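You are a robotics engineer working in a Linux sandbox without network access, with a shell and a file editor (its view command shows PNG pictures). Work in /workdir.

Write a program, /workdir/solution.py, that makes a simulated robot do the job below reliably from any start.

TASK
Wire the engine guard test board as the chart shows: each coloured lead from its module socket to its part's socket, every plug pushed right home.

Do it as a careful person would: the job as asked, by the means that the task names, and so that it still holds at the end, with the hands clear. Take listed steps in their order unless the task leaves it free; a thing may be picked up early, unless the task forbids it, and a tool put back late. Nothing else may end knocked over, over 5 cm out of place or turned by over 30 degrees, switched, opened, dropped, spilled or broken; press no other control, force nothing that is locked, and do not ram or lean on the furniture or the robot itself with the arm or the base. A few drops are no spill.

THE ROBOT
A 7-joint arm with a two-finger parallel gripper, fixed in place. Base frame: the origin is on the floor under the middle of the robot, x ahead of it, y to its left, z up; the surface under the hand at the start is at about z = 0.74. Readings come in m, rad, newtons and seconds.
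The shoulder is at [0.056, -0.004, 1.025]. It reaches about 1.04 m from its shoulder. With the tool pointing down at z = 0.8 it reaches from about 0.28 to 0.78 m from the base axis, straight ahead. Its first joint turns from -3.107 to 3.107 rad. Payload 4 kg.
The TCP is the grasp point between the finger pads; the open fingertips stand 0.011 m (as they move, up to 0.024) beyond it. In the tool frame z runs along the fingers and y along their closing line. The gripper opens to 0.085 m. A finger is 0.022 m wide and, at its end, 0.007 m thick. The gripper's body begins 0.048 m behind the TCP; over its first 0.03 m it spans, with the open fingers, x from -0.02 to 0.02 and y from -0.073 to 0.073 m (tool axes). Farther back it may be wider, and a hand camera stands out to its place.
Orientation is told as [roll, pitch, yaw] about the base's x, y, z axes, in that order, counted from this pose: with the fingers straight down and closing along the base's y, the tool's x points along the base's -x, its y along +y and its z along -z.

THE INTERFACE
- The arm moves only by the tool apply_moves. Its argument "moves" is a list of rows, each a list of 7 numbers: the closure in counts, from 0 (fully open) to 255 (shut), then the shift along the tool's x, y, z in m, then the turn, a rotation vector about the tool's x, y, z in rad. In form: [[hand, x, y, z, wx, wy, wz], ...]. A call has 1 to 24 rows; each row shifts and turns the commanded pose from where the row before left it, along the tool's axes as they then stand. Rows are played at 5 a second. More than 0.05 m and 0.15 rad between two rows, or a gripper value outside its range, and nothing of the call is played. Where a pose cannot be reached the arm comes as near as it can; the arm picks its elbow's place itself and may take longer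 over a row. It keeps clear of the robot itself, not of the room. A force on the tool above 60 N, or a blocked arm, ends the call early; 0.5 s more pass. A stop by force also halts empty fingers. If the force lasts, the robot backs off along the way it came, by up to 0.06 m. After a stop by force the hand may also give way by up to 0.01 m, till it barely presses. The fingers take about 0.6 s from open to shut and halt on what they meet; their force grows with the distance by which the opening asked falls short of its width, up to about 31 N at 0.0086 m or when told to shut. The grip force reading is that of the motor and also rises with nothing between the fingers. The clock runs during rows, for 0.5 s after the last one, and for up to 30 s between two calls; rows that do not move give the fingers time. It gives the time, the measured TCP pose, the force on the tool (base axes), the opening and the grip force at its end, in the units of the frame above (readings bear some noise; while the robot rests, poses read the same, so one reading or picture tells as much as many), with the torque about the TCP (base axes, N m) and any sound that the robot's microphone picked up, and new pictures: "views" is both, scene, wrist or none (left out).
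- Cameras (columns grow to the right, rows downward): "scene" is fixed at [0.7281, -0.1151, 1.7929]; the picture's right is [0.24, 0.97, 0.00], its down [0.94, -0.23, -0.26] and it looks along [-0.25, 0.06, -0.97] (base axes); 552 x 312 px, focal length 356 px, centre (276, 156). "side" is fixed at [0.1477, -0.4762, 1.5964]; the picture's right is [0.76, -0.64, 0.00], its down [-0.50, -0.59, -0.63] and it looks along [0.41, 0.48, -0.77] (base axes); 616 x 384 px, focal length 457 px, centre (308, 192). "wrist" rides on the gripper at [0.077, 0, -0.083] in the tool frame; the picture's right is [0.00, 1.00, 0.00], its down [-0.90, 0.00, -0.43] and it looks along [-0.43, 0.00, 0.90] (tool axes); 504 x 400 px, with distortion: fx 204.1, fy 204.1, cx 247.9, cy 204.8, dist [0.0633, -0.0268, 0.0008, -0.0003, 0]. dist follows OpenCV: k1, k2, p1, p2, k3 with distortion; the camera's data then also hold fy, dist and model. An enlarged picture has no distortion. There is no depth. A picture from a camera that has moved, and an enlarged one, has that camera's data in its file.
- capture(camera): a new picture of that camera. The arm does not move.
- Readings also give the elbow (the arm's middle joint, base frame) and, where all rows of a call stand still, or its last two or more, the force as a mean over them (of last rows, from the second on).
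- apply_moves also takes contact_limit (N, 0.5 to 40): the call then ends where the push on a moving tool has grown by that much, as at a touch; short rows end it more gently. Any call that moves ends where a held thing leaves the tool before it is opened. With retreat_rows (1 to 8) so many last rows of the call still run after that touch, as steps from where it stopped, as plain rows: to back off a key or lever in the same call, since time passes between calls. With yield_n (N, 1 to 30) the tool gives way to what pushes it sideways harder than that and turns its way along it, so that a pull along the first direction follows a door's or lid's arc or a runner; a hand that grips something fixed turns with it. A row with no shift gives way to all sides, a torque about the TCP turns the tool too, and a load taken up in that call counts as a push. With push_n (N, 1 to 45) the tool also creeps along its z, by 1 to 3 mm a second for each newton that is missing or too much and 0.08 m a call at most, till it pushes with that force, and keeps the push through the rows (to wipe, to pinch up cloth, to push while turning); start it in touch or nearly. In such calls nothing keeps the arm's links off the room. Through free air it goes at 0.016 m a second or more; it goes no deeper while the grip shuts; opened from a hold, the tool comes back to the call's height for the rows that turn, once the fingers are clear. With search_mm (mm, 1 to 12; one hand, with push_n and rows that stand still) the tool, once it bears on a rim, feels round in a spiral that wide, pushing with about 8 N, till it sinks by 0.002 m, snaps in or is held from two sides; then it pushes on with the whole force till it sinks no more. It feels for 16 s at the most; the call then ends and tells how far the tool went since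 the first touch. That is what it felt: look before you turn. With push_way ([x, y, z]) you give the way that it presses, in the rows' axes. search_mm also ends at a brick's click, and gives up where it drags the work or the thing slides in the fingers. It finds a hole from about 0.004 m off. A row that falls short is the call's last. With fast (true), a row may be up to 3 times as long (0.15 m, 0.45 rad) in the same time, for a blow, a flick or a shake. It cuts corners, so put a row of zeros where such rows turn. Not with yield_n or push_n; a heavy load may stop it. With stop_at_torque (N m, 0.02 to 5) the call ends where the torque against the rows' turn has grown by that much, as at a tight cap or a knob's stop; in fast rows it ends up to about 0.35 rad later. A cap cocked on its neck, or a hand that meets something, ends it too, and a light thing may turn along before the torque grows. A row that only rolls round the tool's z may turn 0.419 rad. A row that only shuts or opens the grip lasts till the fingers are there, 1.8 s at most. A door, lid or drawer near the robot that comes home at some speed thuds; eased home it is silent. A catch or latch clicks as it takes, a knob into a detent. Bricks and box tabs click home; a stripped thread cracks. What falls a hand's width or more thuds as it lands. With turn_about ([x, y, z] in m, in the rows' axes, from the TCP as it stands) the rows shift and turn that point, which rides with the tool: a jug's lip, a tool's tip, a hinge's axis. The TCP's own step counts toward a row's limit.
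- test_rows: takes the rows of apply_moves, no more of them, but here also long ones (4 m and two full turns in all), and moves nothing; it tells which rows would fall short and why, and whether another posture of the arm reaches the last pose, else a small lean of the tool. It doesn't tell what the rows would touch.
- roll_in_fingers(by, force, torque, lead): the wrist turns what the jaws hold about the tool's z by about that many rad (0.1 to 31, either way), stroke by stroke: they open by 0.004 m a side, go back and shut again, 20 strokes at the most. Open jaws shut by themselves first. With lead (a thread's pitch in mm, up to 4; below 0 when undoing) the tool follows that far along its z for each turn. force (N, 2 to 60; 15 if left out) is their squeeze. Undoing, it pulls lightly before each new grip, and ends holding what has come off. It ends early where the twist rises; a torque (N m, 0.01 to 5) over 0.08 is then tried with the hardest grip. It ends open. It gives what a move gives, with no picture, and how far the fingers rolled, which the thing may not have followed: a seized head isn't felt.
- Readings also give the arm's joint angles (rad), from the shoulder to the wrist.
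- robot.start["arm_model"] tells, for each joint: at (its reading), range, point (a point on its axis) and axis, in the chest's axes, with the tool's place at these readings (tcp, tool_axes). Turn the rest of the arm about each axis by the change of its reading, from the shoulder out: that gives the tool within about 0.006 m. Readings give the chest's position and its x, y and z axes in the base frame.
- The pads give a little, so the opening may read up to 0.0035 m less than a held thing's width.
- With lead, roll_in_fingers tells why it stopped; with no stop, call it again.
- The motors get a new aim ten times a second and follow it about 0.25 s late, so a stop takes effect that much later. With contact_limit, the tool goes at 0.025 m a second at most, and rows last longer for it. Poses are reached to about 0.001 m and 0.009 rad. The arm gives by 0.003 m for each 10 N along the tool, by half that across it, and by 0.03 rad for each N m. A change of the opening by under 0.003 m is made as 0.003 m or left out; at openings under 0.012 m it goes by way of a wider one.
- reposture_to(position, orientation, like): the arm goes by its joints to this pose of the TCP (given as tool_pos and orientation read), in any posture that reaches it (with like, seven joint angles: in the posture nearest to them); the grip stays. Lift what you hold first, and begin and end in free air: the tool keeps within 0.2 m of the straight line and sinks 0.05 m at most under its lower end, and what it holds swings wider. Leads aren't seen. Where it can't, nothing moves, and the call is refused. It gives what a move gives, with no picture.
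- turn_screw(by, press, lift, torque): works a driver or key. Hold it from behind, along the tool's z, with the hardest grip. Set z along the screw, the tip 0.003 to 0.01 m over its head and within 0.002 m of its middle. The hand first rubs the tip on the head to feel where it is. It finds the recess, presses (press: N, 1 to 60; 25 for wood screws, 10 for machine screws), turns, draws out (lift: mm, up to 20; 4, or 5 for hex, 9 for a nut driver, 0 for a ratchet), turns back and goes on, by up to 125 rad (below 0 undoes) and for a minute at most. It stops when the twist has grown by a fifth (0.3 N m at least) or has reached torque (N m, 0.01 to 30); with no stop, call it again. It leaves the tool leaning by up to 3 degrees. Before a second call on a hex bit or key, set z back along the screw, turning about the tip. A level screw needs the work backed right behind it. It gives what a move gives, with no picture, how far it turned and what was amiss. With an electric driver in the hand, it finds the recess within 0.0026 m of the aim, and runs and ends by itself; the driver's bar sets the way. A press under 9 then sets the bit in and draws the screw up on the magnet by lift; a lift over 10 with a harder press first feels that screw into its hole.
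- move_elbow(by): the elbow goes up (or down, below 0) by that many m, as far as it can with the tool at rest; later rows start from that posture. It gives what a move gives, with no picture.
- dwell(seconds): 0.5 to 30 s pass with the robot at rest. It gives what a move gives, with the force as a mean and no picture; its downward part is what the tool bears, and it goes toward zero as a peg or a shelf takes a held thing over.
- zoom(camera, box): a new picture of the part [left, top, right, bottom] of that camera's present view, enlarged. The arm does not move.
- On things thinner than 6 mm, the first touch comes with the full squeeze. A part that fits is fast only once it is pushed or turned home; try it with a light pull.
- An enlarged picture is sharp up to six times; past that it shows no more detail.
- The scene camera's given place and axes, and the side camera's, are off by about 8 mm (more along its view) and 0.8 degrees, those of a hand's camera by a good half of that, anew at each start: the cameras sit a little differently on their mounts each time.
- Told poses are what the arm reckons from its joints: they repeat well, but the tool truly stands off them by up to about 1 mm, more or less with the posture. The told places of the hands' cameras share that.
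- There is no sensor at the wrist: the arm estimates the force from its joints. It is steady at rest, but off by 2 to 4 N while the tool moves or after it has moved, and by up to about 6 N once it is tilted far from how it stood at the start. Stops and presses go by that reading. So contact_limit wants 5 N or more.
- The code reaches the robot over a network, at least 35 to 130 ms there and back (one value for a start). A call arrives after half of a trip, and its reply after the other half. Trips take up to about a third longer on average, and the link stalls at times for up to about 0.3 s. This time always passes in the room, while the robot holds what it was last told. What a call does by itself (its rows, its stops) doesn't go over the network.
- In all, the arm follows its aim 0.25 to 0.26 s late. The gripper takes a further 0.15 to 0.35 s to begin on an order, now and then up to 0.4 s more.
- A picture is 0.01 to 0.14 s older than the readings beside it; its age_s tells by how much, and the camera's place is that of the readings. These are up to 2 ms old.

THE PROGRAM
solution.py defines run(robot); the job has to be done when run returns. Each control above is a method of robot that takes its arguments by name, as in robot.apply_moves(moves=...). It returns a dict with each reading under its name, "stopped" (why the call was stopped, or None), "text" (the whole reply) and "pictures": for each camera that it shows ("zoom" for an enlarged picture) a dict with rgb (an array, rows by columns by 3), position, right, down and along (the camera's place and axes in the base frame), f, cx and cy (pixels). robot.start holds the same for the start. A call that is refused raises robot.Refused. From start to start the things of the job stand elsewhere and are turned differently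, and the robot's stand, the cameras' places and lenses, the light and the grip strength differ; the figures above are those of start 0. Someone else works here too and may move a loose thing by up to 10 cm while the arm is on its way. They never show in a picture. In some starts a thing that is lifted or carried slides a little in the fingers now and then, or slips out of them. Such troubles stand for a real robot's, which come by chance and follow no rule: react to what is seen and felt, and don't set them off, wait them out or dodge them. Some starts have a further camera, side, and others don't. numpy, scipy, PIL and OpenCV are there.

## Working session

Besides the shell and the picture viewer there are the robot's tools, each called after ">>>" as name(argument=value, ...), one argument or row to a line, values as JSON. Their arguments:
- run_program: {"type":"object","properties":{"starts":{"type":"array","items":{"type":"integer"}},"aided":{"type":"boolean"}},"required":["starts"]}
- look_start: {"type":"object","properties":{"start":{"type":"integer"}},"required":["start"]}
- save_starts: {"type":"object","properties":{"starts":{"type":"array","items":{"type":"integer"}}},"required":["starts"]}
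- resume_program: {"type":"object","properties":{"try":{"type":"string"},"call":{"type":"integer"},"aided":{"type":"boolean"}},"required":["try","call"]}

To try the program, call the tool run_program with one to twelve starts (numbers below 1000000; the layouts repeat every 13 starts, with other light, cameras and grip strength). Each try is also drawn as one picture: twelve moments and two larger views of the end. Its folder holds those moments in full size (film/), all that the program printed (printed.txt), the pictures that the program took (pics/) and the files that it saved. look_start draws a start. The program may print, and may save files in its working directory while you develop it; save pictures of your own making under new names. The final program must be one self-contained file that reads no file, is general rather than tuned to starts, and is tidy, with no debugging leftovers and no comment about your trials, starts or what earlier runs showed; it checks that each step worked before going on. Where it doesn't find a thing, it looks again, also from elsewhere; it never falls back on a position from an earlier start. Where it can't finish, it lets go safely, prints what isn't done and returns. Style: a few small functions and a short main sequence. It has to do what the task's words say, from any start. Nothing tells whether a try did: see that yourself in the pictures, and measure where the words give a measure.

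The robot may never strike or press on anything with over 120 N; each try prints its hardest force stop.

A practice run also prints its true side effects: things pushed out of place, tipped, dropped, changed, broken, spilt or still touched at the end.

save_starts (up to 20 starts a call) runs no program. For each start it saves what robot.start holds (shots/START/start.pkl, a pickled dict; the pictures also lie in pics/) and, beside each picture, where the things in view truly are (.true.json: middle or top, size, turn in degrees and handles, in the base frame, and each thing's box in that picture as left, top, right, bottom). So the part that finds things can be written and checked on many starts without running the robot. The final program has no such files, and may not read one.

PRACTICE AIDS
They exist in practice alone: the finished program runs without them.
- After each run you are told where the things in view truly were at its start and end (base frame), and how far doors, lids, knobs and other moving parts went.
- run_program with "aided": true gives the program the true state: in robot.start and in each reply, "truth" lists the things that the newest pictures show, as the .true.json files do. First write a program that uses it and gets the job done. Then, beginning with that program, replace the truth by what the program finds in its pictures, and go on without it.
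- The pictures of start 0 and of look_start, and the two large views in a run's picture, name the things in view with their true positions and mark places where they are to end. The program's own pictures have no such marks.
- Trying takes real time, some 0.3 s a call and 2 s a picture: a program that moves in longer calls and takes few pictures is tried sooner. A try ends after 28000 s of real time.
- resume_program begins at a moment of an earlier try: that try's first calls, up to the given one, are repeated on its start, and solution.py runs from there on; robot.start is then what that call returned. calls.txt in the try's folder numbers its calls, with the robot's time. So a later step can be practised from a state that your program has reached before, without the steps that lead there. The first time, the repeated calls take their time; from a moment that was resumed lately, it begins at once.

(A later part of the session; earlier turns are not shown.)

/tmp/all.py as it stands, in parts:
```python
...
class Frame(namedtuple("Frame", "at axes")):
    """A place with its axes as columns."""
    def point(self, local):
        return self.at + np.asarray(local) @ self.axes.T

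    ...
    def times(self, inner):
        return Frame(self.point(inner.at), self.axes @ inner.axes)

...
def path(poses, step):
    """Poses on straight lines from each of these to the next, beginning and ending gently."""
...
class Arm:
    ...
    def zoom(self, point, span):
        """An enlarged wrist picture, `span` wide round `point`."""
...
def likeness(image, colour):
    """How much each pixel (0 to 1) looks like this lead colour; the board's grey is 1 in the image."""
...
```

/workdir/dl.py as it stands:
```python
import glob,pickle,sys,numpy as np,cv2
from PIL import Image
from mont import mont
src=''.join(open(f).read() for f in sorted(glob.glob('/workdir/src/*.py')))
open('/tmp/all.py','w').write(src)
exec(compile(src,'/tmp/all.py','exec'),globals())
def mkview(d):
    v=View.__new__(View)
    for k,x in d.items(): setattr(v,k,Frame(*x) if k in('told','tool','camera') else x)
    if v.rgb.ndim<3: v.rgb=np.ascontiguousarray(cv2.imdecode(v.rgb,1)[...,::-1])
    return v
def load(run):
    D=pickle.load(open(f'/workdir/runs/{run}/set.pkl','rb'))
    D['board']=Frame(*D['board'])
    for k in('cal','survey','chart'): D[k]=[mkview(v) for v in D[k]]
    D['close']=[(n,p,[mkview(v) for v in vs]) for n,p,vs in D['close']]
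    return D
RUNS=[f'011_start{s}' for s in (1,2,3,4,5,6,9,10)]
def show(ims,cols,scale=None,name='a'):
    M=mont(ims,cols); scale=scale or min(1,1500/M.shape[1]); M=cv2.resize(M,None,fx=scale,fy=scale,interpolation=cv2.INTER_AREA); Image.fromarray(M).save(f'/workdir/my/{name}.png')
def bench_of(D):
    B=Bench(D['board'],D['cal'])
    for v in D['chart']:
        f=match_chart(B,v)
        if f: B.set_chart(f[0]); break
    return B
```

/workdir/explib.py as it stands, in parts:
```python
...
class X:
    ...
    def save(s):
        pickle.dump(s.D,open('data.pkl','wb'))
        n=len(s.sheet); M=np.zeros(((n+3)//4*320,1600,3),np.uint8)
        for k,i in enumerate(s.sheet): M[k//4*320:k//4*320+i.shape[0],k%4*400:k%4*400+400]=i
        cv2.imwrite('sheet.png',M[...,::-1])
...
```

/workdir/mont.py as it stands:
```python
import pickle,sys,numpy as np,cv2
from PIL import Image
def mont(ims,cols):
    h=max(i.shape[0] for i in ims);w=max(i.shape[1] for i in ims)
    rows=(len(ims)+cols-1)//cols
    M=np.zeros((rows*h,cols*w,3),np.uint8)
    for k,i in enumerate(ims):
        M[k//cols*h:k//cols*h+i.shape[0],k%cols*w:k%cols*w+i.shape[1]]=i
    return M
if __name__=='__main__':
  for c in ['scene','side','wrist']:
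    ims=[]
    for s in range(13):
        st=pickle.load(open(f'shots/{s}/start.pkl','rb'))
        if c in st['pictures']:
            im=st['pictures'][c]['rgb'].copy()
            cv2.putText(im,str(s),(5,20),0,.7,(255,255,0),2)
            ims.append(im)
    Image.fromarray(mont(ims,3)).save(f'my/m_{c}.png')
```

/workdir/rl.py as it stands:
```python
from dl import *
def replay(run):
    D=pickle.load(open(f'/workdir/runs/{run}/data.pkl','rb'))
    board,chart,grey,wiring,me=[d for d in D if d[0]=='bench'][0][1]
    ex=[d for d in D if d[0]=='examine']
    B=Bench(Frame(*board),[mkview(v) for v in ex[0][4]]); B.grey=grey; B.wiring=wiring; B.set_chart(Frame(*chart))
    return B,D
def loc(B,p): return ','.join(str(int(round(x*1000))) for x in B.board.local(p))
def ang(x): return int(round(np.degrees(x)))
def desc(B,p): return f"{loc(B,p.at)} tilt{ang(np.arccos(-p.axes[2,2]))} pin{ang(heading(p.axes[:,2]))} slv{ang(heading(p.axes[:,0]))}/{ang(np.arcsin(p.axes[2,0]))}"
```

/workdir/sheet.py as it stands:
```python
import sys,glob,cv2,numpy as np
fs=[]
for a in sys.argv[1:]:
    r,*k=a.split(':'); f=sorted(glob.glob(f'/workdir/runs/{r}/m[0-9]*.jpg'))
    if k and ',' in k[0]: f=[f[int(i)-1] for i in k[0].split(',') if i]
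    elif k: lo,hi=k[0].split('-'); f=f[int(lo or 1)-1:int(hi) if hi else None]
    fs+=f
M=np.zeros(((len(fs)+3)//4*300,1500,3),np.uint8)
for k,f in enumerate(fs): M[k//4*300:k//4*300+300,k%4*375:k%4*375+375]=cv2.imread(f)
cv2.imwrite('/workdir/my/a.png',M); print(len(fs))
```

View /workdir/my/a.png

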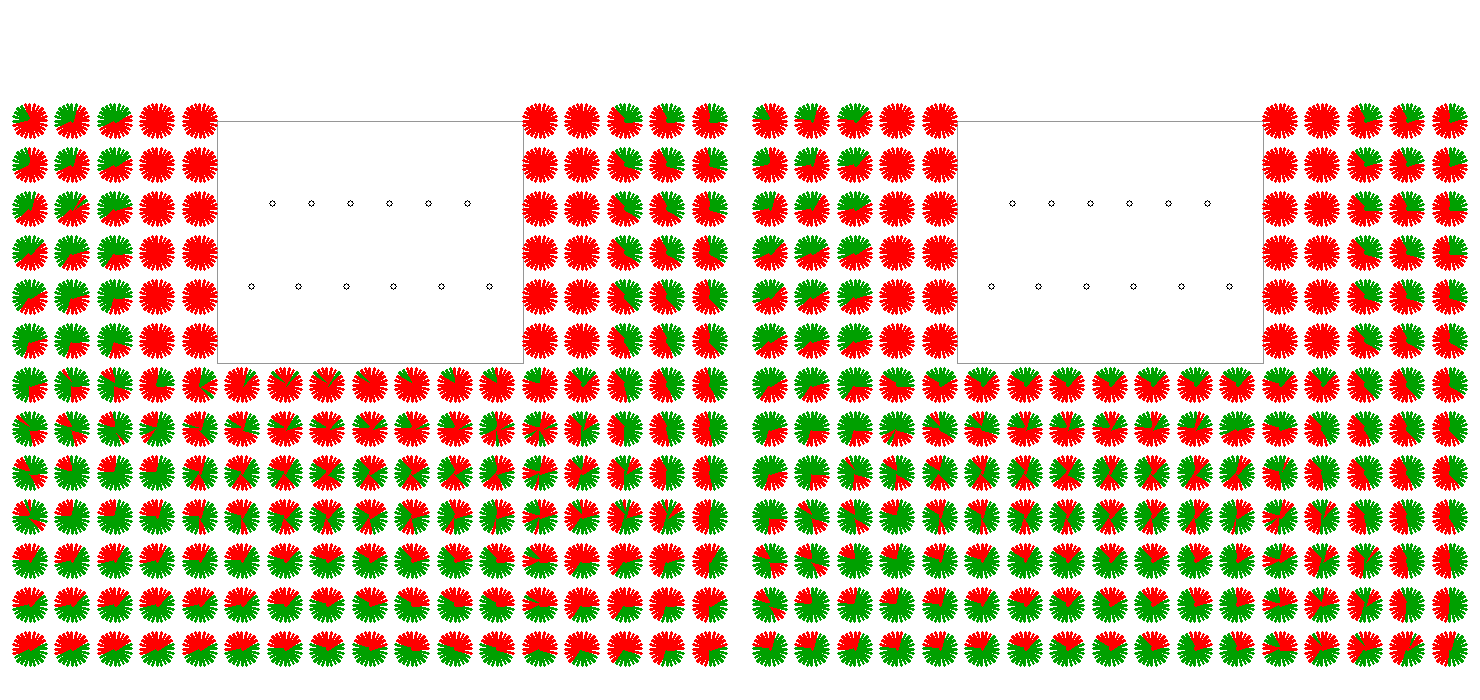

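```bash
cd /workdir && for s in 13 15 17 18 20 21; do echo "== $s"; grep -E "start_pin|press|snap|stopped in.*60|== inspect" runs/016_start$s/log.txt | sed 's/^\[[0-9]*\] *//; s/start_pin True 2[45]\/-*[0-9]* //; s/! .*snap.*/SNAP/; s/ True [0-9.]*\/[-0-9]*\/[0-9]*//' | awk '{ if (length($0)>120) $0="..." substr($0,length($0)-100); printf "%s%s", $0, ($0~/press|inspect/?"\n":" | ")}' ; done; cat runs/016_start20/printed.txt | head
```

```text
== 13
start_pin True 26/1 15/1 13/4 12/7 8/6 6/8 6/1 | SNAP | press 8 5.5/20/4 4.7/22/3 3.8/25/3 -0.6/22/2
.../10 18/15 25/0 25/0 18/10 18/15 25/-1 25/0 18/9 18/15 25/-1 25/0 18/8 18/14 25/0 24/0 18/9 18/15 25/0 | 15/1 13/4 12/9 7/4 6/7 6/0 | SNAP | press 7 5.2/18/4 3.9/20/2 -0.2/17/1
16/5 11/6 11/6 9/8 6/9 6/2 | SNAP | press 6 0.4/8/1
14/1 13/4 12/8 8/6 6/7 6/0 | SNAP | press 10 5.2/17/2 4.3/19/2 3.6/22/2 -0.4/20/1
14/1 12/3 10/6 7/5 6/7 6/0 | SNAP | press 11 4.0/15/1 -0.0/12/1
14/2 13/5 10/5 7/4 7/7 7/0 | SNAP | press 9 3.8/15/3 1.0/13/2
14/-2 12/1 10/2 7/3 6/6 6/0 | SNAP | press 1 4.5/13/4 0.7/12/4
17/5 17/9 17/12 25/-1 25/-1 17/3 17/8 16/12 25/-1 25/-1 14/1 12/2 10/5 6/5 5/6 5/1 | press 5 3.9/12/4 1.7/12/2
16/2 12/3 11/6 7/2 5/5 5/-3 | SNAP | press 6 4.5/14/5 -0.2/14/5
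15/1 13/3 9/2 7/4 6/7 6/0 | SNAP | press 6 4.3/14/4 -0.3/10/4
14/1 13/5 12/8 8/6 7/9 7/1 | SNAP | press 3 5.9/16/5 4.8/20/5 4.8/23/6 3.9/25/4 -0.6/21/5
14/0 13/4 12/7 8/5 6/8 7/0 | SNAP | press 2 5.5/16/3 5.4/20/5 4.3/20/3 4.0/22/3 -0.4/20/4
== 15
14/0 14/4 12/8 12/11 6/8 6/1 | SNAP | press 8 5.5/18/4 5.3/20/3 4.4/23/2 3.6/25/1 -0.6/23/2
15/4 12/6 12/10 11/13 5/8 5/3 | SNAP | press 6 5.2/17/3 4.7/19/3 4.1/22/3 3.6/25/3 -0.4/27/0
14/1 13/4 12/8 7/6 6/10 6/2 | SNAP | press 7 5.3/14/2 4.5/18/2 3.7/19/1 -0.6/17/1
16/5 16/10 16/15 25/0 25/0 17/5 17/10 17/15 26/-1 25/0 16/5 12/3 12/7 8/7 6/8 6/2 | SNAP | press 11 5.0/16/3 4.1/18/2 4.0/20/3 -0.4/19/3
15/1 13/3 11/6 7/5 6/7 6/1 | SNAP | press 10 5.3/16/2 1.0/15/0
14/1 13/5 12/9 8/8 6/9 6/2 | SNAP | press 9 5.9/18/5 5.0/21/4 4.5/23/3 3.7/26/4 3.7/30/4 -0.7/27/3
14/3 13/5 12/9 11/12 6/8 6/4 | SNAP | press 3 5.9/15/4 5.8/18/4 4.8/20/4 4.6/23/4 4.1/26/4 4.1/28/5 -0.6/32/1
.../9 16/13 26/1 25/2 16/6 16/11 16/15 25/2 25/2 16/6 16/10 16/14 25/1 26/1 15/5 12/4 11/7 10/9 8/12 8/4 | SNAP | press 4 5.8/15/5 4.6/15/4 4.1/18/4 -0.6/18/3
14/2 13/5 12/8 11/12 6/7 6/2 | SNAP | press 1 5.4/16/2 5.4/18/2 4.9/21/2 4.2/23/1 4.0/26/2 -0.6/23/2
14/3 12/4 10/7 7/6 5/8 5/4 | SNAP | press 0 3.9/11/2 0.1/9/1
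16/5 12/4 11/7 7/7 6/6 6/1 | SNAP | press 2 5.7/15/2 5.2/17/2 4.5/20/2 3.7/22/1 -0.5/20/1
14/1 13/3 13/7 13/9 12/11 25/0 25/0 14/2 12/3 12/7 12/10 11/12 11/4 | press 5 False 19.9/1/2 -4.1/1/2
14/2 12/5 11/8 10/10 7/8 7/2 | press 5 7.6/17/5 5.2/18/2 4.5/21/3 4.0/23/2 4.0/27/3 1.4/27/3
== inspect
press 8 -0.4/7/0
press 6 -0.4/9/1
press 7 -0.4/7/1
press 11 -0.5/9/1
press 10 2.5/12/1 1.6/13/2
press 9 2.4/12/1 2.0/15/1 1.7/18/0
press 0 0.1/7/1
press 5 1.8/9/2
== 17
...25/-1 25/-1 14/0 13/3 13/7 13/12 25/-1 25/-1 14/1 12/3 12/8 12/14 25/0 25/0 14/0 12/4 12/8 12/13 25/0 | 15/0 13/4 12/7 11/9 10/12 10/-1 | SNAP | press 8 4.4/15/3 3.9/18/3 -0.2/16/3
start_pin True 26/0 14/0 13/4 13/7 8/5 7/8 7/0 | SNAP | press 6 4.8/16/2 4.2/19/2 3.7/22/2 -0.4/19/2
14/0 13/2 11/5 8/4 6/6 6/0 | press 10 4.6/15/2 1.4/13/2
18/6 18/11 26/-1 25/0 14/0 12/3 10/4 7/5 6/8 6/1 | SNAP | press 11 3.8/13/2 -0.1/11/2
17/4 17/10 9/2 7/3 6/6 6/0 | SNAP | press 9 5.3/16/4 4.5/20/4 -0.2/15/4
14/2 13/5 12/10 8/7 6/10 6/0 | SNAP | press 7 5.7/18/4 5.5/22/6 4.6/25/5 4.4/28/6 -0.5/25/6
14/0 12/4 11/7 8/6 6/6 6/1 | SNAP | press 4 5.6/15/4 4.5/17/2 4.3/20/2 -0.3/16/2
16/3 12/2 12/5 7/4 6/5 6/-1 | SNAP | press 0 5.8/14/4 5.1/17/3 4.8/19/3 4.7/22/4 3.8/25/4 -0.3/24/4
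14/1 13/4 12/7 7/4 6/7 7/0 | SNAP | press 2 5.4/13/4 4.4/15/3 3.7/18/2 -0.3/16/2
14/3 12/5 11/9 8/9 6/9 6/3 | SNAP | press 3 6.5/15/6 5.7/18/6 4.4/19/3 -0.4/19/3
start_pin True 26/1 14/1 12/4 11/8 8/8 6/8 6/4 | SNAP | press 5 5.6/16/4 4.5/17/3 4.3/19/3 -0.2/17/2
14/2 12/4 11/7 7/5 6/7 6/2 | SNAP | press 1 5.0/13/3 3.7/15/3 -0.2/13/2
== inspect
press 8 -0.3/8/2
press 6 -0.3/6/2
press 10 1.6/10/3
press 9 -0.4/7/3
press 7 -0.4/7/3
press 4 -0.2/8/2
press 0 -0.2/6/2
== 18
14/-1 13/2 12/5 7/2 6/6 6/-1 | SNAP | press 8 4.7/12/2 4.1/13/3 -0.2/8/4
14/-2 13/0 12/4 7/2 6/3 6/-2 | SNAP | press 7 5.5/12/3 4.1/14/2 -0.1/10/1
14/0 13/3 10/2 7/2 7/4 7/-3 | SNAP | press 6 4.9/13/4 3.9/14/1 -0.2/13/2
14/-2 13/0 12/3 11/8 11/-2 | SNAP | press 11 5.3/11/4 5.2/13/5 5.2/17/5 4.6/18/3 4.6/22/4 -0.1/19/5
18/6 18/10 25/-2 25/-2 18/6 18/10 25/-3 25/-3 16/3 12/2 9/4 7/2 6/6 6/1 | SNAP | press 10 4.4/10/4 -0.2/7/4
16/1 15/5 11/3 10/5 9/9 9/-2 | SNAP | press 9 6.0/11/2 3.9/10/4 3.8/15/3 3.8/18/2 0.8/18/4
14/-2 13/2 10/1 7/2 6/4 7/-2 | SNAP | press 0 4.6/9/2 3.7/11/2 -0.4/8/3
14/-1 13/0 12/4 11/6 5/4 5/0 | SNAP | press 2 5.8/12/3 5.4/14/4 5.0/16/5 4.6/20/4 4.4/22/5 -0.5/19/3
start_pin True 26/-1 15/-2 12/0 11/5 7/2 5/5 5/0 | SNAP | press 3 6.2/14/6 5.4/16/5 4.6/16/4 4.6/19/4 -0.1/17/6
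14/1 14/4 12/6 8/3 7/6 7/0 | SNAP | press 9 6.2/14/6 6.2/17/6 5.8/21/5 4.8/23/6 4.4/25/5 4.4/28/6 -0.3/24/7
15/0 14/1 13/5 9/4 7/6 7/0 | SNAP | press 4 6.0/10/6 5.2/12/3 4.7/15/3 4.6/17/4 3.9/18/4 -0.2/18/3
14/-3 13/1 12/3 11/7 6/3 6/-2 | SNAP | press 5 6.1/9/5 5.4/12/3 5.1/13/1 5.0/15/2 4.2/19/4 4.0/23/5 -0.2/18/1
start_pin True 26/-1 15/-1 14/2 13/6 7/4 7/6 7/0 | SNAP | press 1 5.8/12/3 5.0/13/3 4.5/15/3 4.2/18/1 3.8/21/1 -0.2/29/2
== inspect
press 8 -0.1/6/2
press 7 0.1/5/4
press 6 -0.3/7/3
press 11 -0.1/6/4
press 10 -0.2/5/3
press 0 -0.2/3/1
press 9 -0.2/7/3
press 5 -0.1/2/2
== 20
14/3 12/5 11/8 8/6 5/8 5/2 | SNAP | press 8 4.3/18/2 -0.0/13/4
14/3 13/6 9/7 7/6 5/10 5/4 | SNAP | press 7 4.9/19/2 4.6/23/3 -0.0/4/3
17/9 17/14 25/2 25/2 18/8 18/13 18/18 25/0 25/1 18/9 18/14 25/1 25/2 18/10 18/16 25/-1 25/2 15/5 13/6 12/10 8/9 6/11 6/4 | SNAP | press 6 5.7/19/1 5.0/22/0 4.5/26/1 -0.2/27/3
15/4 13/5 12/9 11/13 7/11 7/3 | SNAP | press 11 5.7/20/4 5.0/22/4 4.6/26/3 4.2/28/4 0.1/25/4
14/4 13/8 10/7 7/9 6/11 6/3 | SNAP | press 10 4.8/18/4 4.2/20/3 -0.0/17/1
start_pin True 16/4 12/6 11/9 11/13 10/17 10/3 | SNAP | press 9 4.8/20/5 0.3/15/4
17/9 17/14 17/19 25/1 25/1 17/8 17/13 25/0 25/3 16/5 12/7 11/11 7/9 5/11 6/5 | SNAP | press 0 5.8/19/1 5.1/22/0 4.3/24/2 2.4/23/2 2.2/26/3 1.0/28/2
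14/2 12/5 11/8 8/9 6/10 6/3 | SNAP | press 1 6.5/19/2 5.6/21/1 5.5/24/2 4.5/28/4 -0.0/25/4
16/6 16/10 10/6 8/6 6/9 6/3 | SNAP | press 3 6.4/19/4 5.7/22/5 4.4/25/3 0.2/23/6
14/3 13/6 10/7 7/7 6/11 7/3 | SNAP | press 4 5.6/18/2 4.4/21/2 -0.0/19/4
... 17/8 17/12 17/16 24/1 25/1 17/7 17/11 17/16 25/0 25/1 17/8 17/12 25/0 25/0 14/1 12/4 11/9 11/13 11/4 | SNAP | press 5 5.5/17/1 5.4/21/2 5.0/24/3 4.6/27/3 0.3/23/4
15/2 12/3 11/7 7/6 5/8 5/3 | SNAP | press 2 5.8/19/4 4.4/20/2 0.2/17/3
== inspect
press 8 0.1/11/2
press 7 2.1/15/4 1.9/18/3 1.2/21/3
press 6 0.1/11/1
press 11 -0.0/11/5
press 10 -0.1/11/2
press 9 0.2/11/2
press 0 2.5/14/2 2.5/18/2 2.4/21/2 2.4/25/3 1.4/26/3
press 5 0.3/11/2
== 21
14/-1 13/2 10/4 7/5 6/9 6/2 | SNAP | press 8 4.3/15/3 -0.5/13/2
15/2 13/6 12/9 8/5 6/11 7/2 | SNAP | press 7 5.2/16/3 4.7/20/3 3.9/23/4 -0.2/21/2
15/1 13/4 12/8 7/4 6/8 6/1 | SNAP | press 6 4.8/15/4 4.4/19/4 -0.2/17/4
18/9 18/14 25/-2 25/-1 14/2 13/3 12/7 8/6 6/8 6/1 | SNAP | press 11 4.3/16/2 0.1/13/1
14/3 13/6 10/6 7/7 7/10 7/2 | SNAP | press 10 5.1/16/5 4.2/20/5 -0.3/17/1
15/2 13/5 12/10 7/8 7/11 7/3 | SNAP | press 9 5.6/18/4 5.5/22/5 3.9/26/3 -0.3/25/1
15/3 13/6 12/10 11/12 6/10 6/4 | SNAP | press 0 5.7/17/5 5.0/20/3 4.9/24/4 3.9/26/2 -0.4/28/3
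14/3 13/6 12/8 7/8 6/10 6/4 | SNAP | press 4 5.6/17/4 4.5/16/2 4.3/19/3 -0.3/17/1
14/2 13/6 12/8 11/12 6/6 6/0 | SNAP | press 3 6.0/17/5 4.9/19/2 4.4/22/2 3.9/24/2 3.6/28/2 -0.3/27/5
14/4 12/7 12/11 10/14 11/5 | press 1 False 19.4/1/2 12.1/27/9
14/1 12/3 10/6 7/4 5/8 5/2 | SNAP | press 5 4.9/16/6 0.2/13/4
14/1 11/1 8/2 5/2 2/2 2/2 | press 2 False 20.1/1/1 -3.4/2/2
14/2 13/6 13/9 9/9 7/10 7/2 | SNAP | press 1 6.6/19/7 5.5/21/5 5.0/23/5 4.6/27/5 4.6/31/7 4.0/34/7 -0.3/42/2
plugged 12 clock 1991.7
```

```bash
cd /workdir && cat > t_insp.py <<'EOF'
from rl import *
ims=[]
for run in sys.argv[1:]:
    B,D=replay(run)
    ims+=[mkview(v).rgb for v in [d for d in D if d[0]=='inspect'][0][2]]
show(ims,3)
EOF
export OMP_NUM_THREADS=1; python t_insp.py 016_start20 016_start15 2>/dev/null
```

```text
(no output)
```

View /workdir/my/a.png

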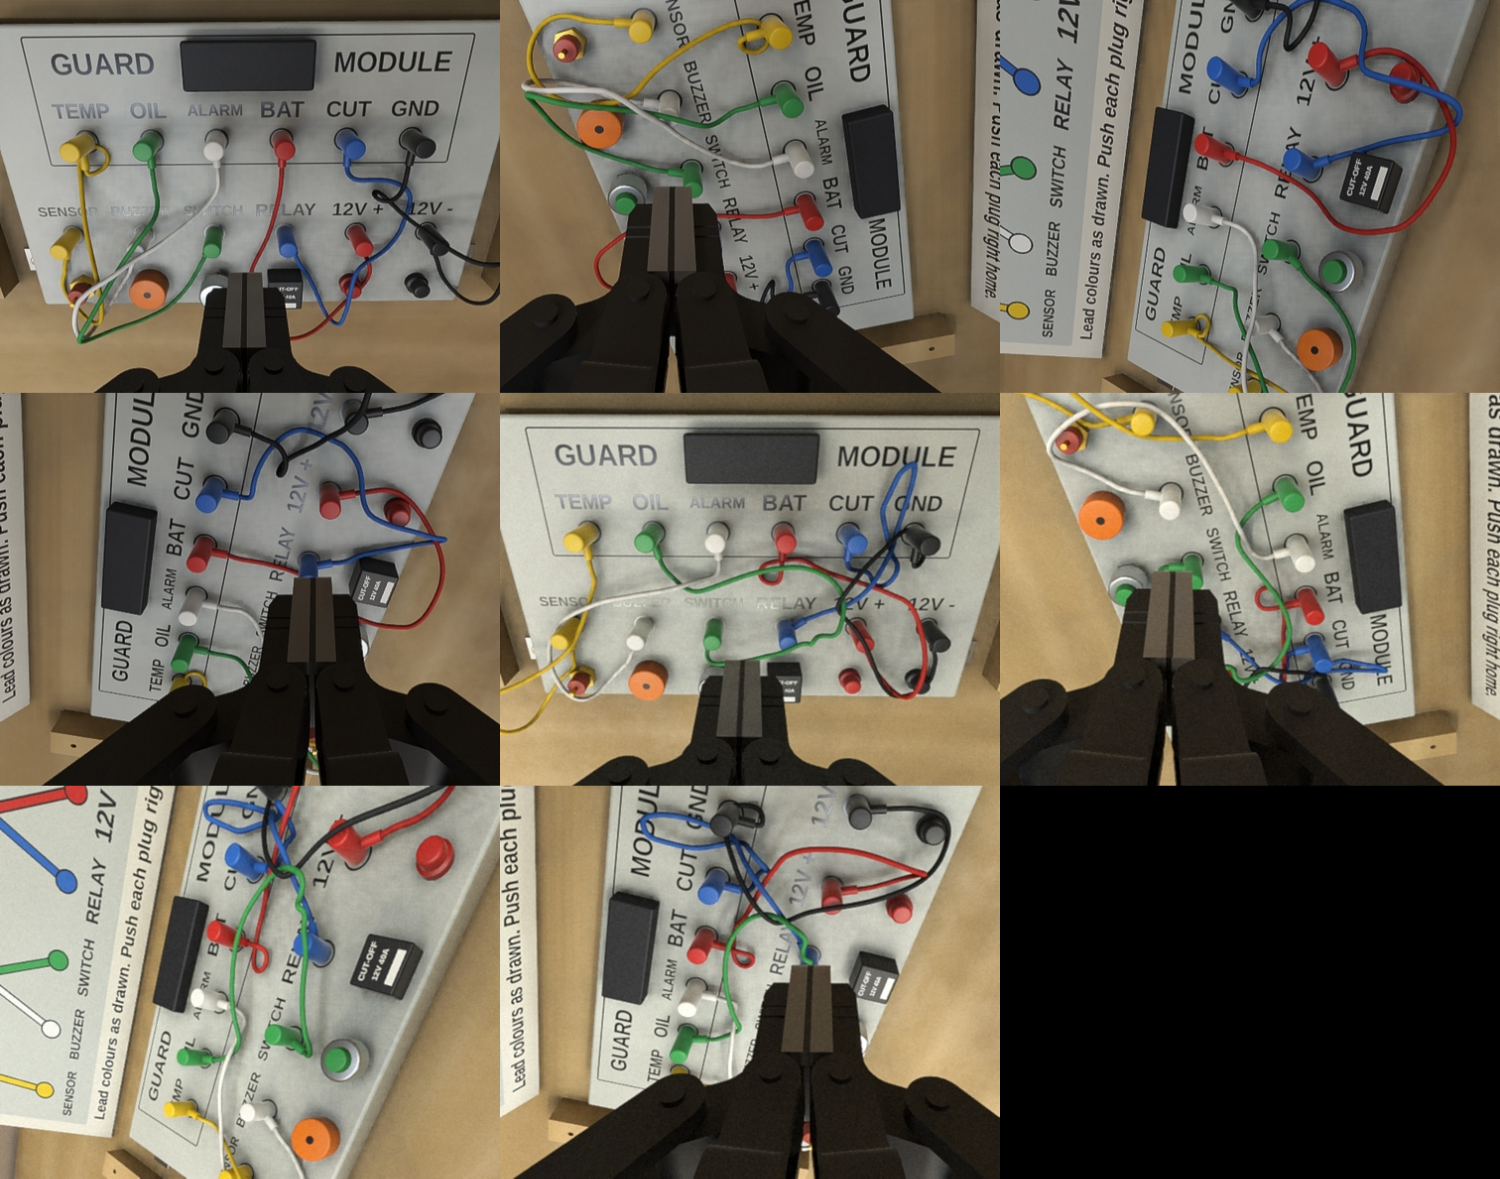

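```bash
cd /workdir && ls runs/016_start13/pics | wc -l; ls runs/016_start13/pics | tail -3; grep -n "zoom" runs/016_start13/calls.txt | awk '$2>2110 && $2<2140'; python sheet.py 016_start13:35-46
```

```text
598
994_zoom.png
997_zoom.json
997_zoom.png
1286:1286 2113.4 s zoom
1289:1289 2116.6 s zoom
1292:1292 2119.4 s zoom
1295:1295 2122.9 s zoom
1298:1298 2126.3 s zoom
1301:1301 2129.3 s zoom
1306:1306 2134.3 s zoom
12
```

View /workdir/my/a.png

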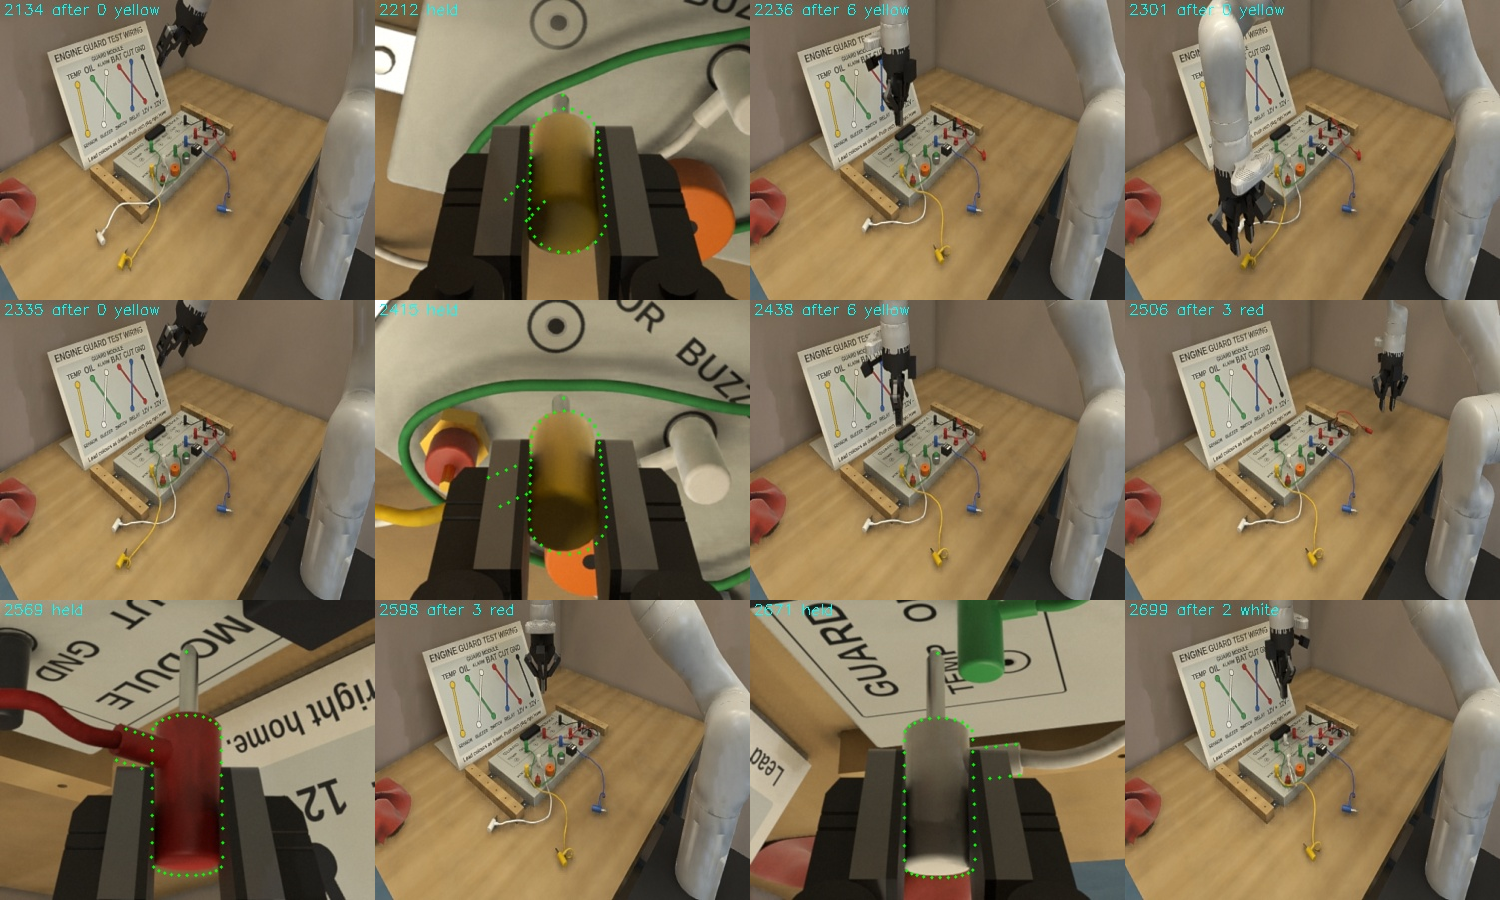

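```bash
cd /workdir && cat > t_sv.py <<'EOF'
from rl import *
import json
B,D=replay('016_start13')
ims=[]
for n in (1286,1289,1292):
    f=f'runs/016_start13/pics/{n}_zoom'
    j=json.load(open(f+'.json')); rgb=np.array(Image.open(f+'.png'))[...,:3]
    ims.append(rgb)
    ims.append((np.dstack([likeness(cv2.GaussianBlur(rgb.astype(np.float32)/B.grey.astype(np.float32),(0,0),1),'yellow')]*3)*255).astype(np.uint8))
show(ims,3)
EOF
python t_sv.py 2>&1 | tail -3
```

```text
    j=json.load(open(f+'.json')); rgb=np.array(Image.open(f+'.png'))[...,:3]
                ~~~~^^^^^^^^^^^
FileNotFoundError: [Errno 2] No such file or directory: 'runs/016_start13/pics/1289_zoom.json'
```

View /workdir/my/a.png

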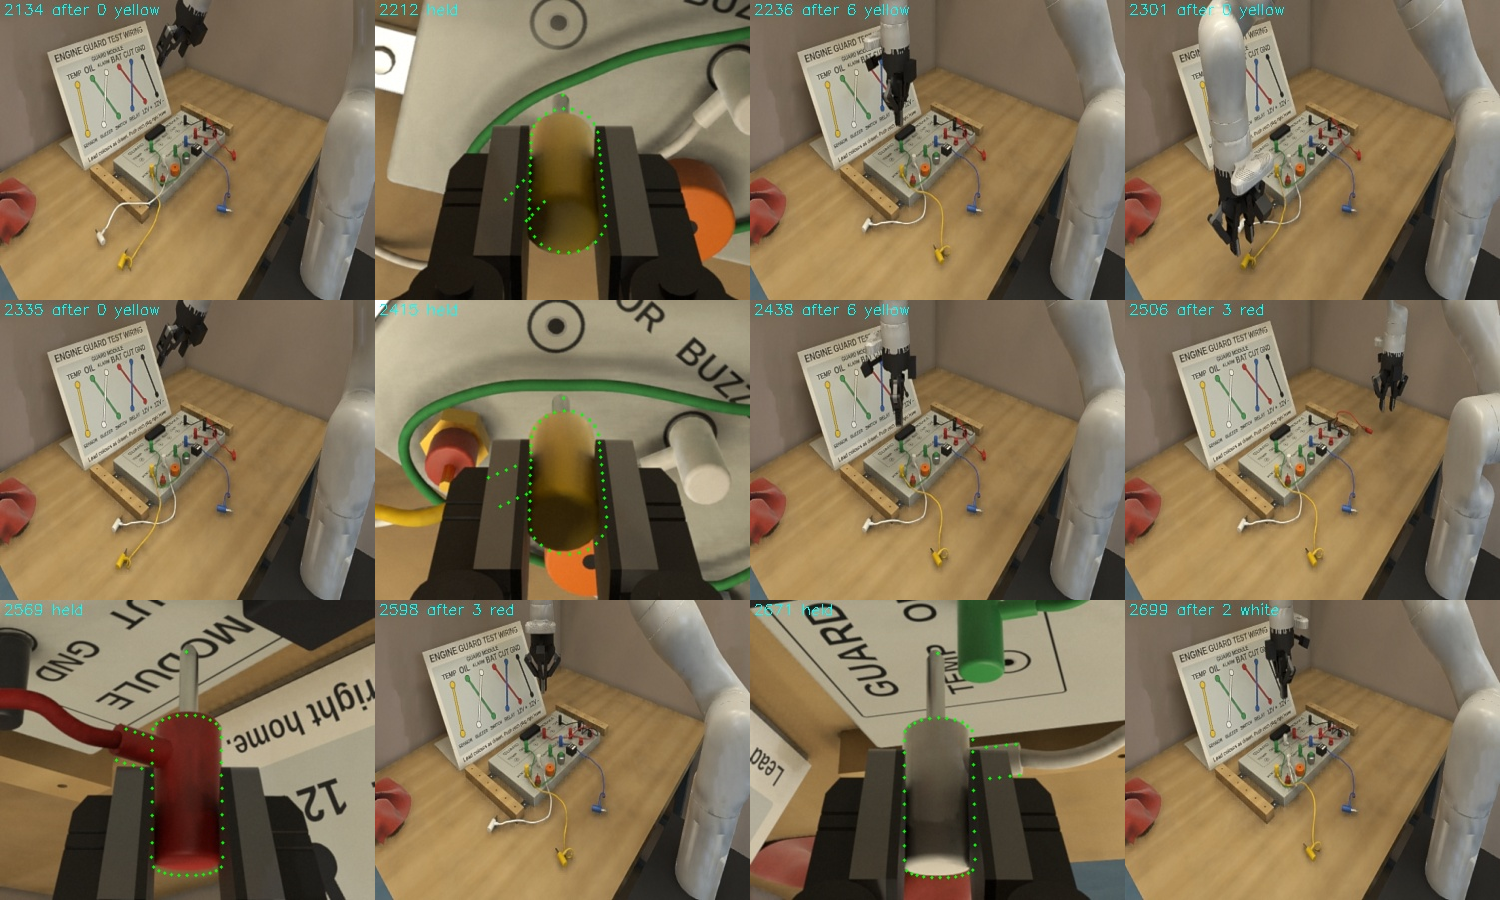

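```bash
cd /workdir && ls runs/016_start13/pics | grep png | sort -n | awk -F_ '$1>1270 && $1<1310' | tr '\n' ' '; cat runs/016_start13/pics/997_zoom.json | head -c 600; python - <<'EOF'
import glob,re
from PIL import Image
import numpy as np,sys
sys.path.insert(0,'/workdir')
from mont import mont
fs=sorted([f for f in glob.glob('/workdir/runs/016_start13/pics/*zoom.png') if 1275<int(re.findall(r'(\d+)_zoom',f)[0])<1305],key=lambda f:int(re.findall(r'(\d+)_zoom',f)[0]))
print(fs)
M=mont([np.array(Image.open(f))[...,:3] for f in fs[:9]],3); Image.fromarray(M).resize((1500,int(M.shape[0]*1500/M.shape[1]))).save('/workdir/my/a.png')
EOF
```

```text
1274_zoom.png 1277_zoom.png 1280_zoom.png 1283_zoom.png 1286_zoom.png 1305_zoom.png {"position": [0.3618, -0.2813, 1.0775], "right": [-0.0102, -0.9896, 0.1434], "down": [-0.9671, 0.0462, 0.25], "along": [-0.254, -0.1361, -0.9576], "f": 379.6, "cx": 241.9, "cy": 326.5, "age_s": 0.048}['/workdir/runs/016_start13/pics/1277_zoom.png', '/workdir/runs/016_start13/pics/1280_zoom.png', '/workdir/runs/016_start13/pics/1283_zoom.png', '/workdir/runs/016_start13/pics/1286_zoom.png']
```

View /workdir/my/a.png

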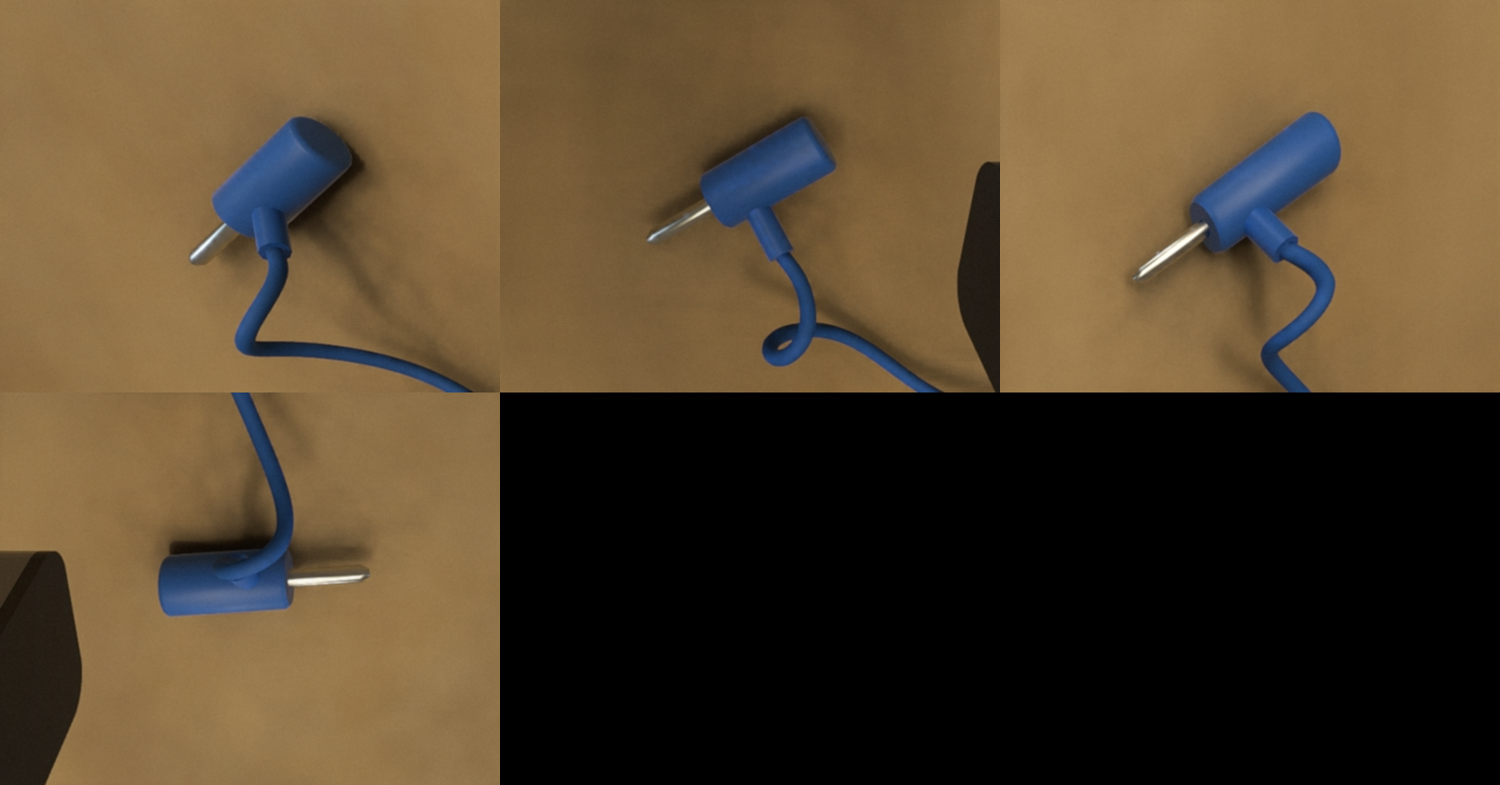

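```bash
cd /workdir && cat > t_sv.py <<'EOF'
from rl import *
import json,re
B,D=replay('016_start13')
fs=sorted([f for f in glob.glob('/workdir/runs/016_start13/pics/*zoom.png') if int(re.findall(r'(\d+)_zoom',f)[0])>1305],key=lambda f:int(re.findall(r'(\d+)_zoom',f)[0]))[:3]
ims=[np.array(Image.open(f))[...,:3] for f in fs]
ims+=[(np.dstack([likeness(cv2.GaussianBlur(rgb.astype(np.float32)/B.grey.astype(np.float32),(0,0),1),'yellow')]*3)*255).astype(np.uint8) for rgb in ims]
show(ims,3)
EOF
python t_sv.py 2>&1 | tail -1 | cut -c1-100
```

```text
  return fnb._ureduce(a, func=_nanmedian, keepdims=keepdims,
```

View /workdir/my/a.png

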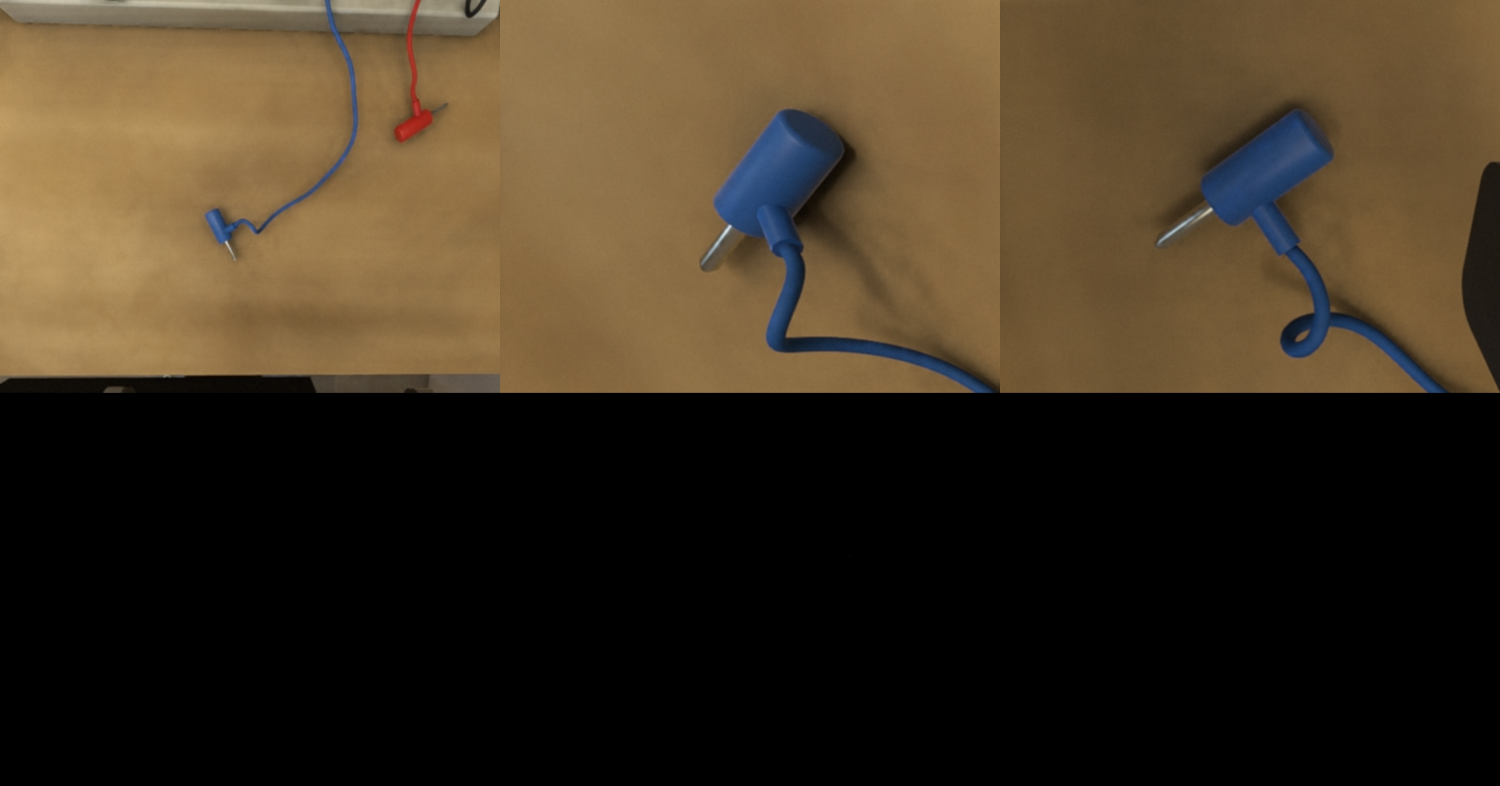

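```bash
cd /workdir && sed -i 's/\[:3\]$/[6:9]/' t_sv.py && python t_sv.py 2>&1 | tail -1 | cut -c1-100
```

```text
  return fnb._ureduce(a, func=_nanmedian, keepdims=keepdims,
```

View /workdir/my/a.png

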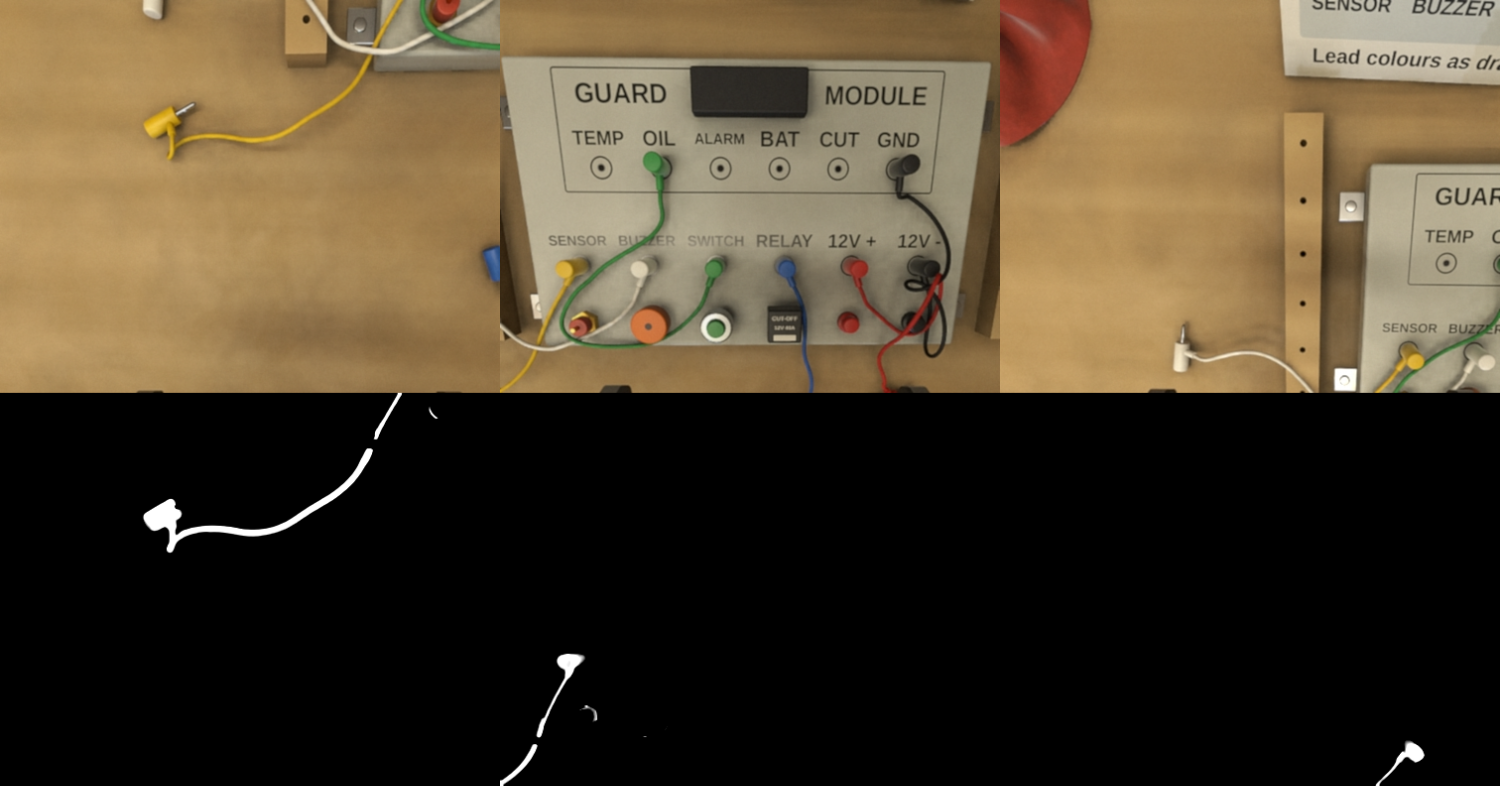

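```bash
cd /workdir && cat > t_held0.py <<'EOF'
from rl import *
import warnings; warnings.simplefilter('ignore')
for run in sorted(glob.glob('runs/01[56]_*')):
    run=run[5:]; B,D=replay(run); out=[]
    for d in D:
        if d[0]!='held': continue
        _,clock,c,held,v,T=d; held=Frame(*held); tool=Frame(*v['tool'])
        sl=ang(np.arctan2(held.axes[0,2],held.axes[2,2]))
        if T:
            t=min(T,key=lambda t:np.linalg.norm(t['centre']-tool.at)); r=(t['centre']-tool.times(held).point([.005,0,-.005]))*1000
            out.append(f"{clock:.0f}{c[:3]}{sl}:{r[0]:.0f},{r[1]:.0f},{r[2]:.0f}/{t['tilt']}")
        else: out.append(f"{clock:.0f}{c[:3]}{sl}:-")
    print(run,' '.join(out))
print(t)
EOF
python t_held0.py
```

```text
015_start1 278gre37:-0,1,0/0 495yel0:-0,1,-1/0 607whi0:- 723red0:-1,0,-0/0 830blu0:-0,0,-1/0
015_start3 163gre0:-1,0,0/0 274whi0:- 403yel0:-1,-1,-1/3 516red0:0,-1,-1/4 845bla37:9,-1,-0/3
015_start6 266gre37:-1,-0,-0/0 580whi37:- 804yel-55:-0,-0,-0/1 918red0:-0,-1,-0/1
015_start9 290gre-55:0,0,-0/1 525yel37:1,1,-1/1 637whi-45:- 844red0:-1,0,0/0 954bla0:0,-0,-0/0
016_start13 164gre37:-0,0,0/1 278whi0:- 550whi37:- 768yel0:-1,-1,-0/5 876red0:-0,-0,-0/0 982bla0:-0,0,0/0 1186blu0:-1,-1,-1/1 1756gre45:0,-1,-1/1 1947bla-55:3,0,0/7 2212yel0:-0,-1,-0/0 2415yel0:0,0,-1/0 2569red37:1,1,-1/2 2671whi37:-
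016_start15 156gre0:-1,-1,-1/1 379yel-55:-0,0,1/0 493whi0:- 613bla0:0,-0,-0/1 824red0:-0,0,0/1 940blu18:0,-0,-1/0 1165red-45:0,0,-0/0 1263blu37:0,0,1/1 1718gre37:-0,0,0/1 1813yel37:-0,1,1/0 1990whi-45:- 2140bla-55:3,-0,5/12 2538bla-45:-0,0,0/1
016_start17 360whi37:- 762gre0:-1,-1,-1/7 1005yel0:-1,-1,-1/4 1219red0:-0,-1,0/0 1329bla0:1,-1,0/2 1440blu0:0,0,0/1 1552whi37:- 1655blu37:0,-0,1/1 1745yel-45:-0,1,0/0 1856whi37:- 1957red-45:0,1,1/1 2054bla-55:0,-0,1/1 2222gre37:0,-0,0/0
016_start18 155gre0:0,0,-0/4 255whi-18:- 561yel37:-0,0,-1/1 756bla0:-0,-0,-0/1 938red-18:1,-1,-0/2 1159blu37:0,2,-4/1 1254yel-55:-0,-0,-1/1 1601whi37:- 1699red-45:-0,-0,1/1 1848blu0:-0,0,-0/1 2014blu37:-1,-0,-0/2 2114bla-55:1,-0,0/2 2214gre37:-0,-1,-1/1
016_start20 170gre0:-2,-0,0/0 309whi0:- 441yel0:-1,1,-1/0 674bla0:-3,-0,0/4 889red0:-1,1,-2/0 1127blu-37:-1,-2,0/7 1226yel37:-1,-1,0/1 1341gre-55:-0,-1,-0/1 1450red37:-0,-0,0/1 1617blu-55:-0,-1,-1/1 1720bla-55:-0,-1,-0/6 1851whi37:-
016_start21 148gre0:-0,-1,-1/0 364whi37:- 497yel0:1,-0,0/0 699bla0:-0,-1,-1/3 918red0:-1,-0,-1/0 1236blu37:-1,1,-0/1 1547yel-55:-0,-1,0/2 1715blu-45:-0,-1,-1/1 1811red37:-0,-1,1/2 2030gre37:-0,-1,1/1 2118bla37:-1,-1,1/2 2226whi0:- 2400gre0:-1,-3,-1/5
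{'name': 'green test plug', 'centre': [0.619, 0.006, 0.839], 'size': [0.024, 0.014, 0.046], 'yaw': -159.0, 'tilt': 5, 'foot_top_z': [0.815, 0.863]}
```

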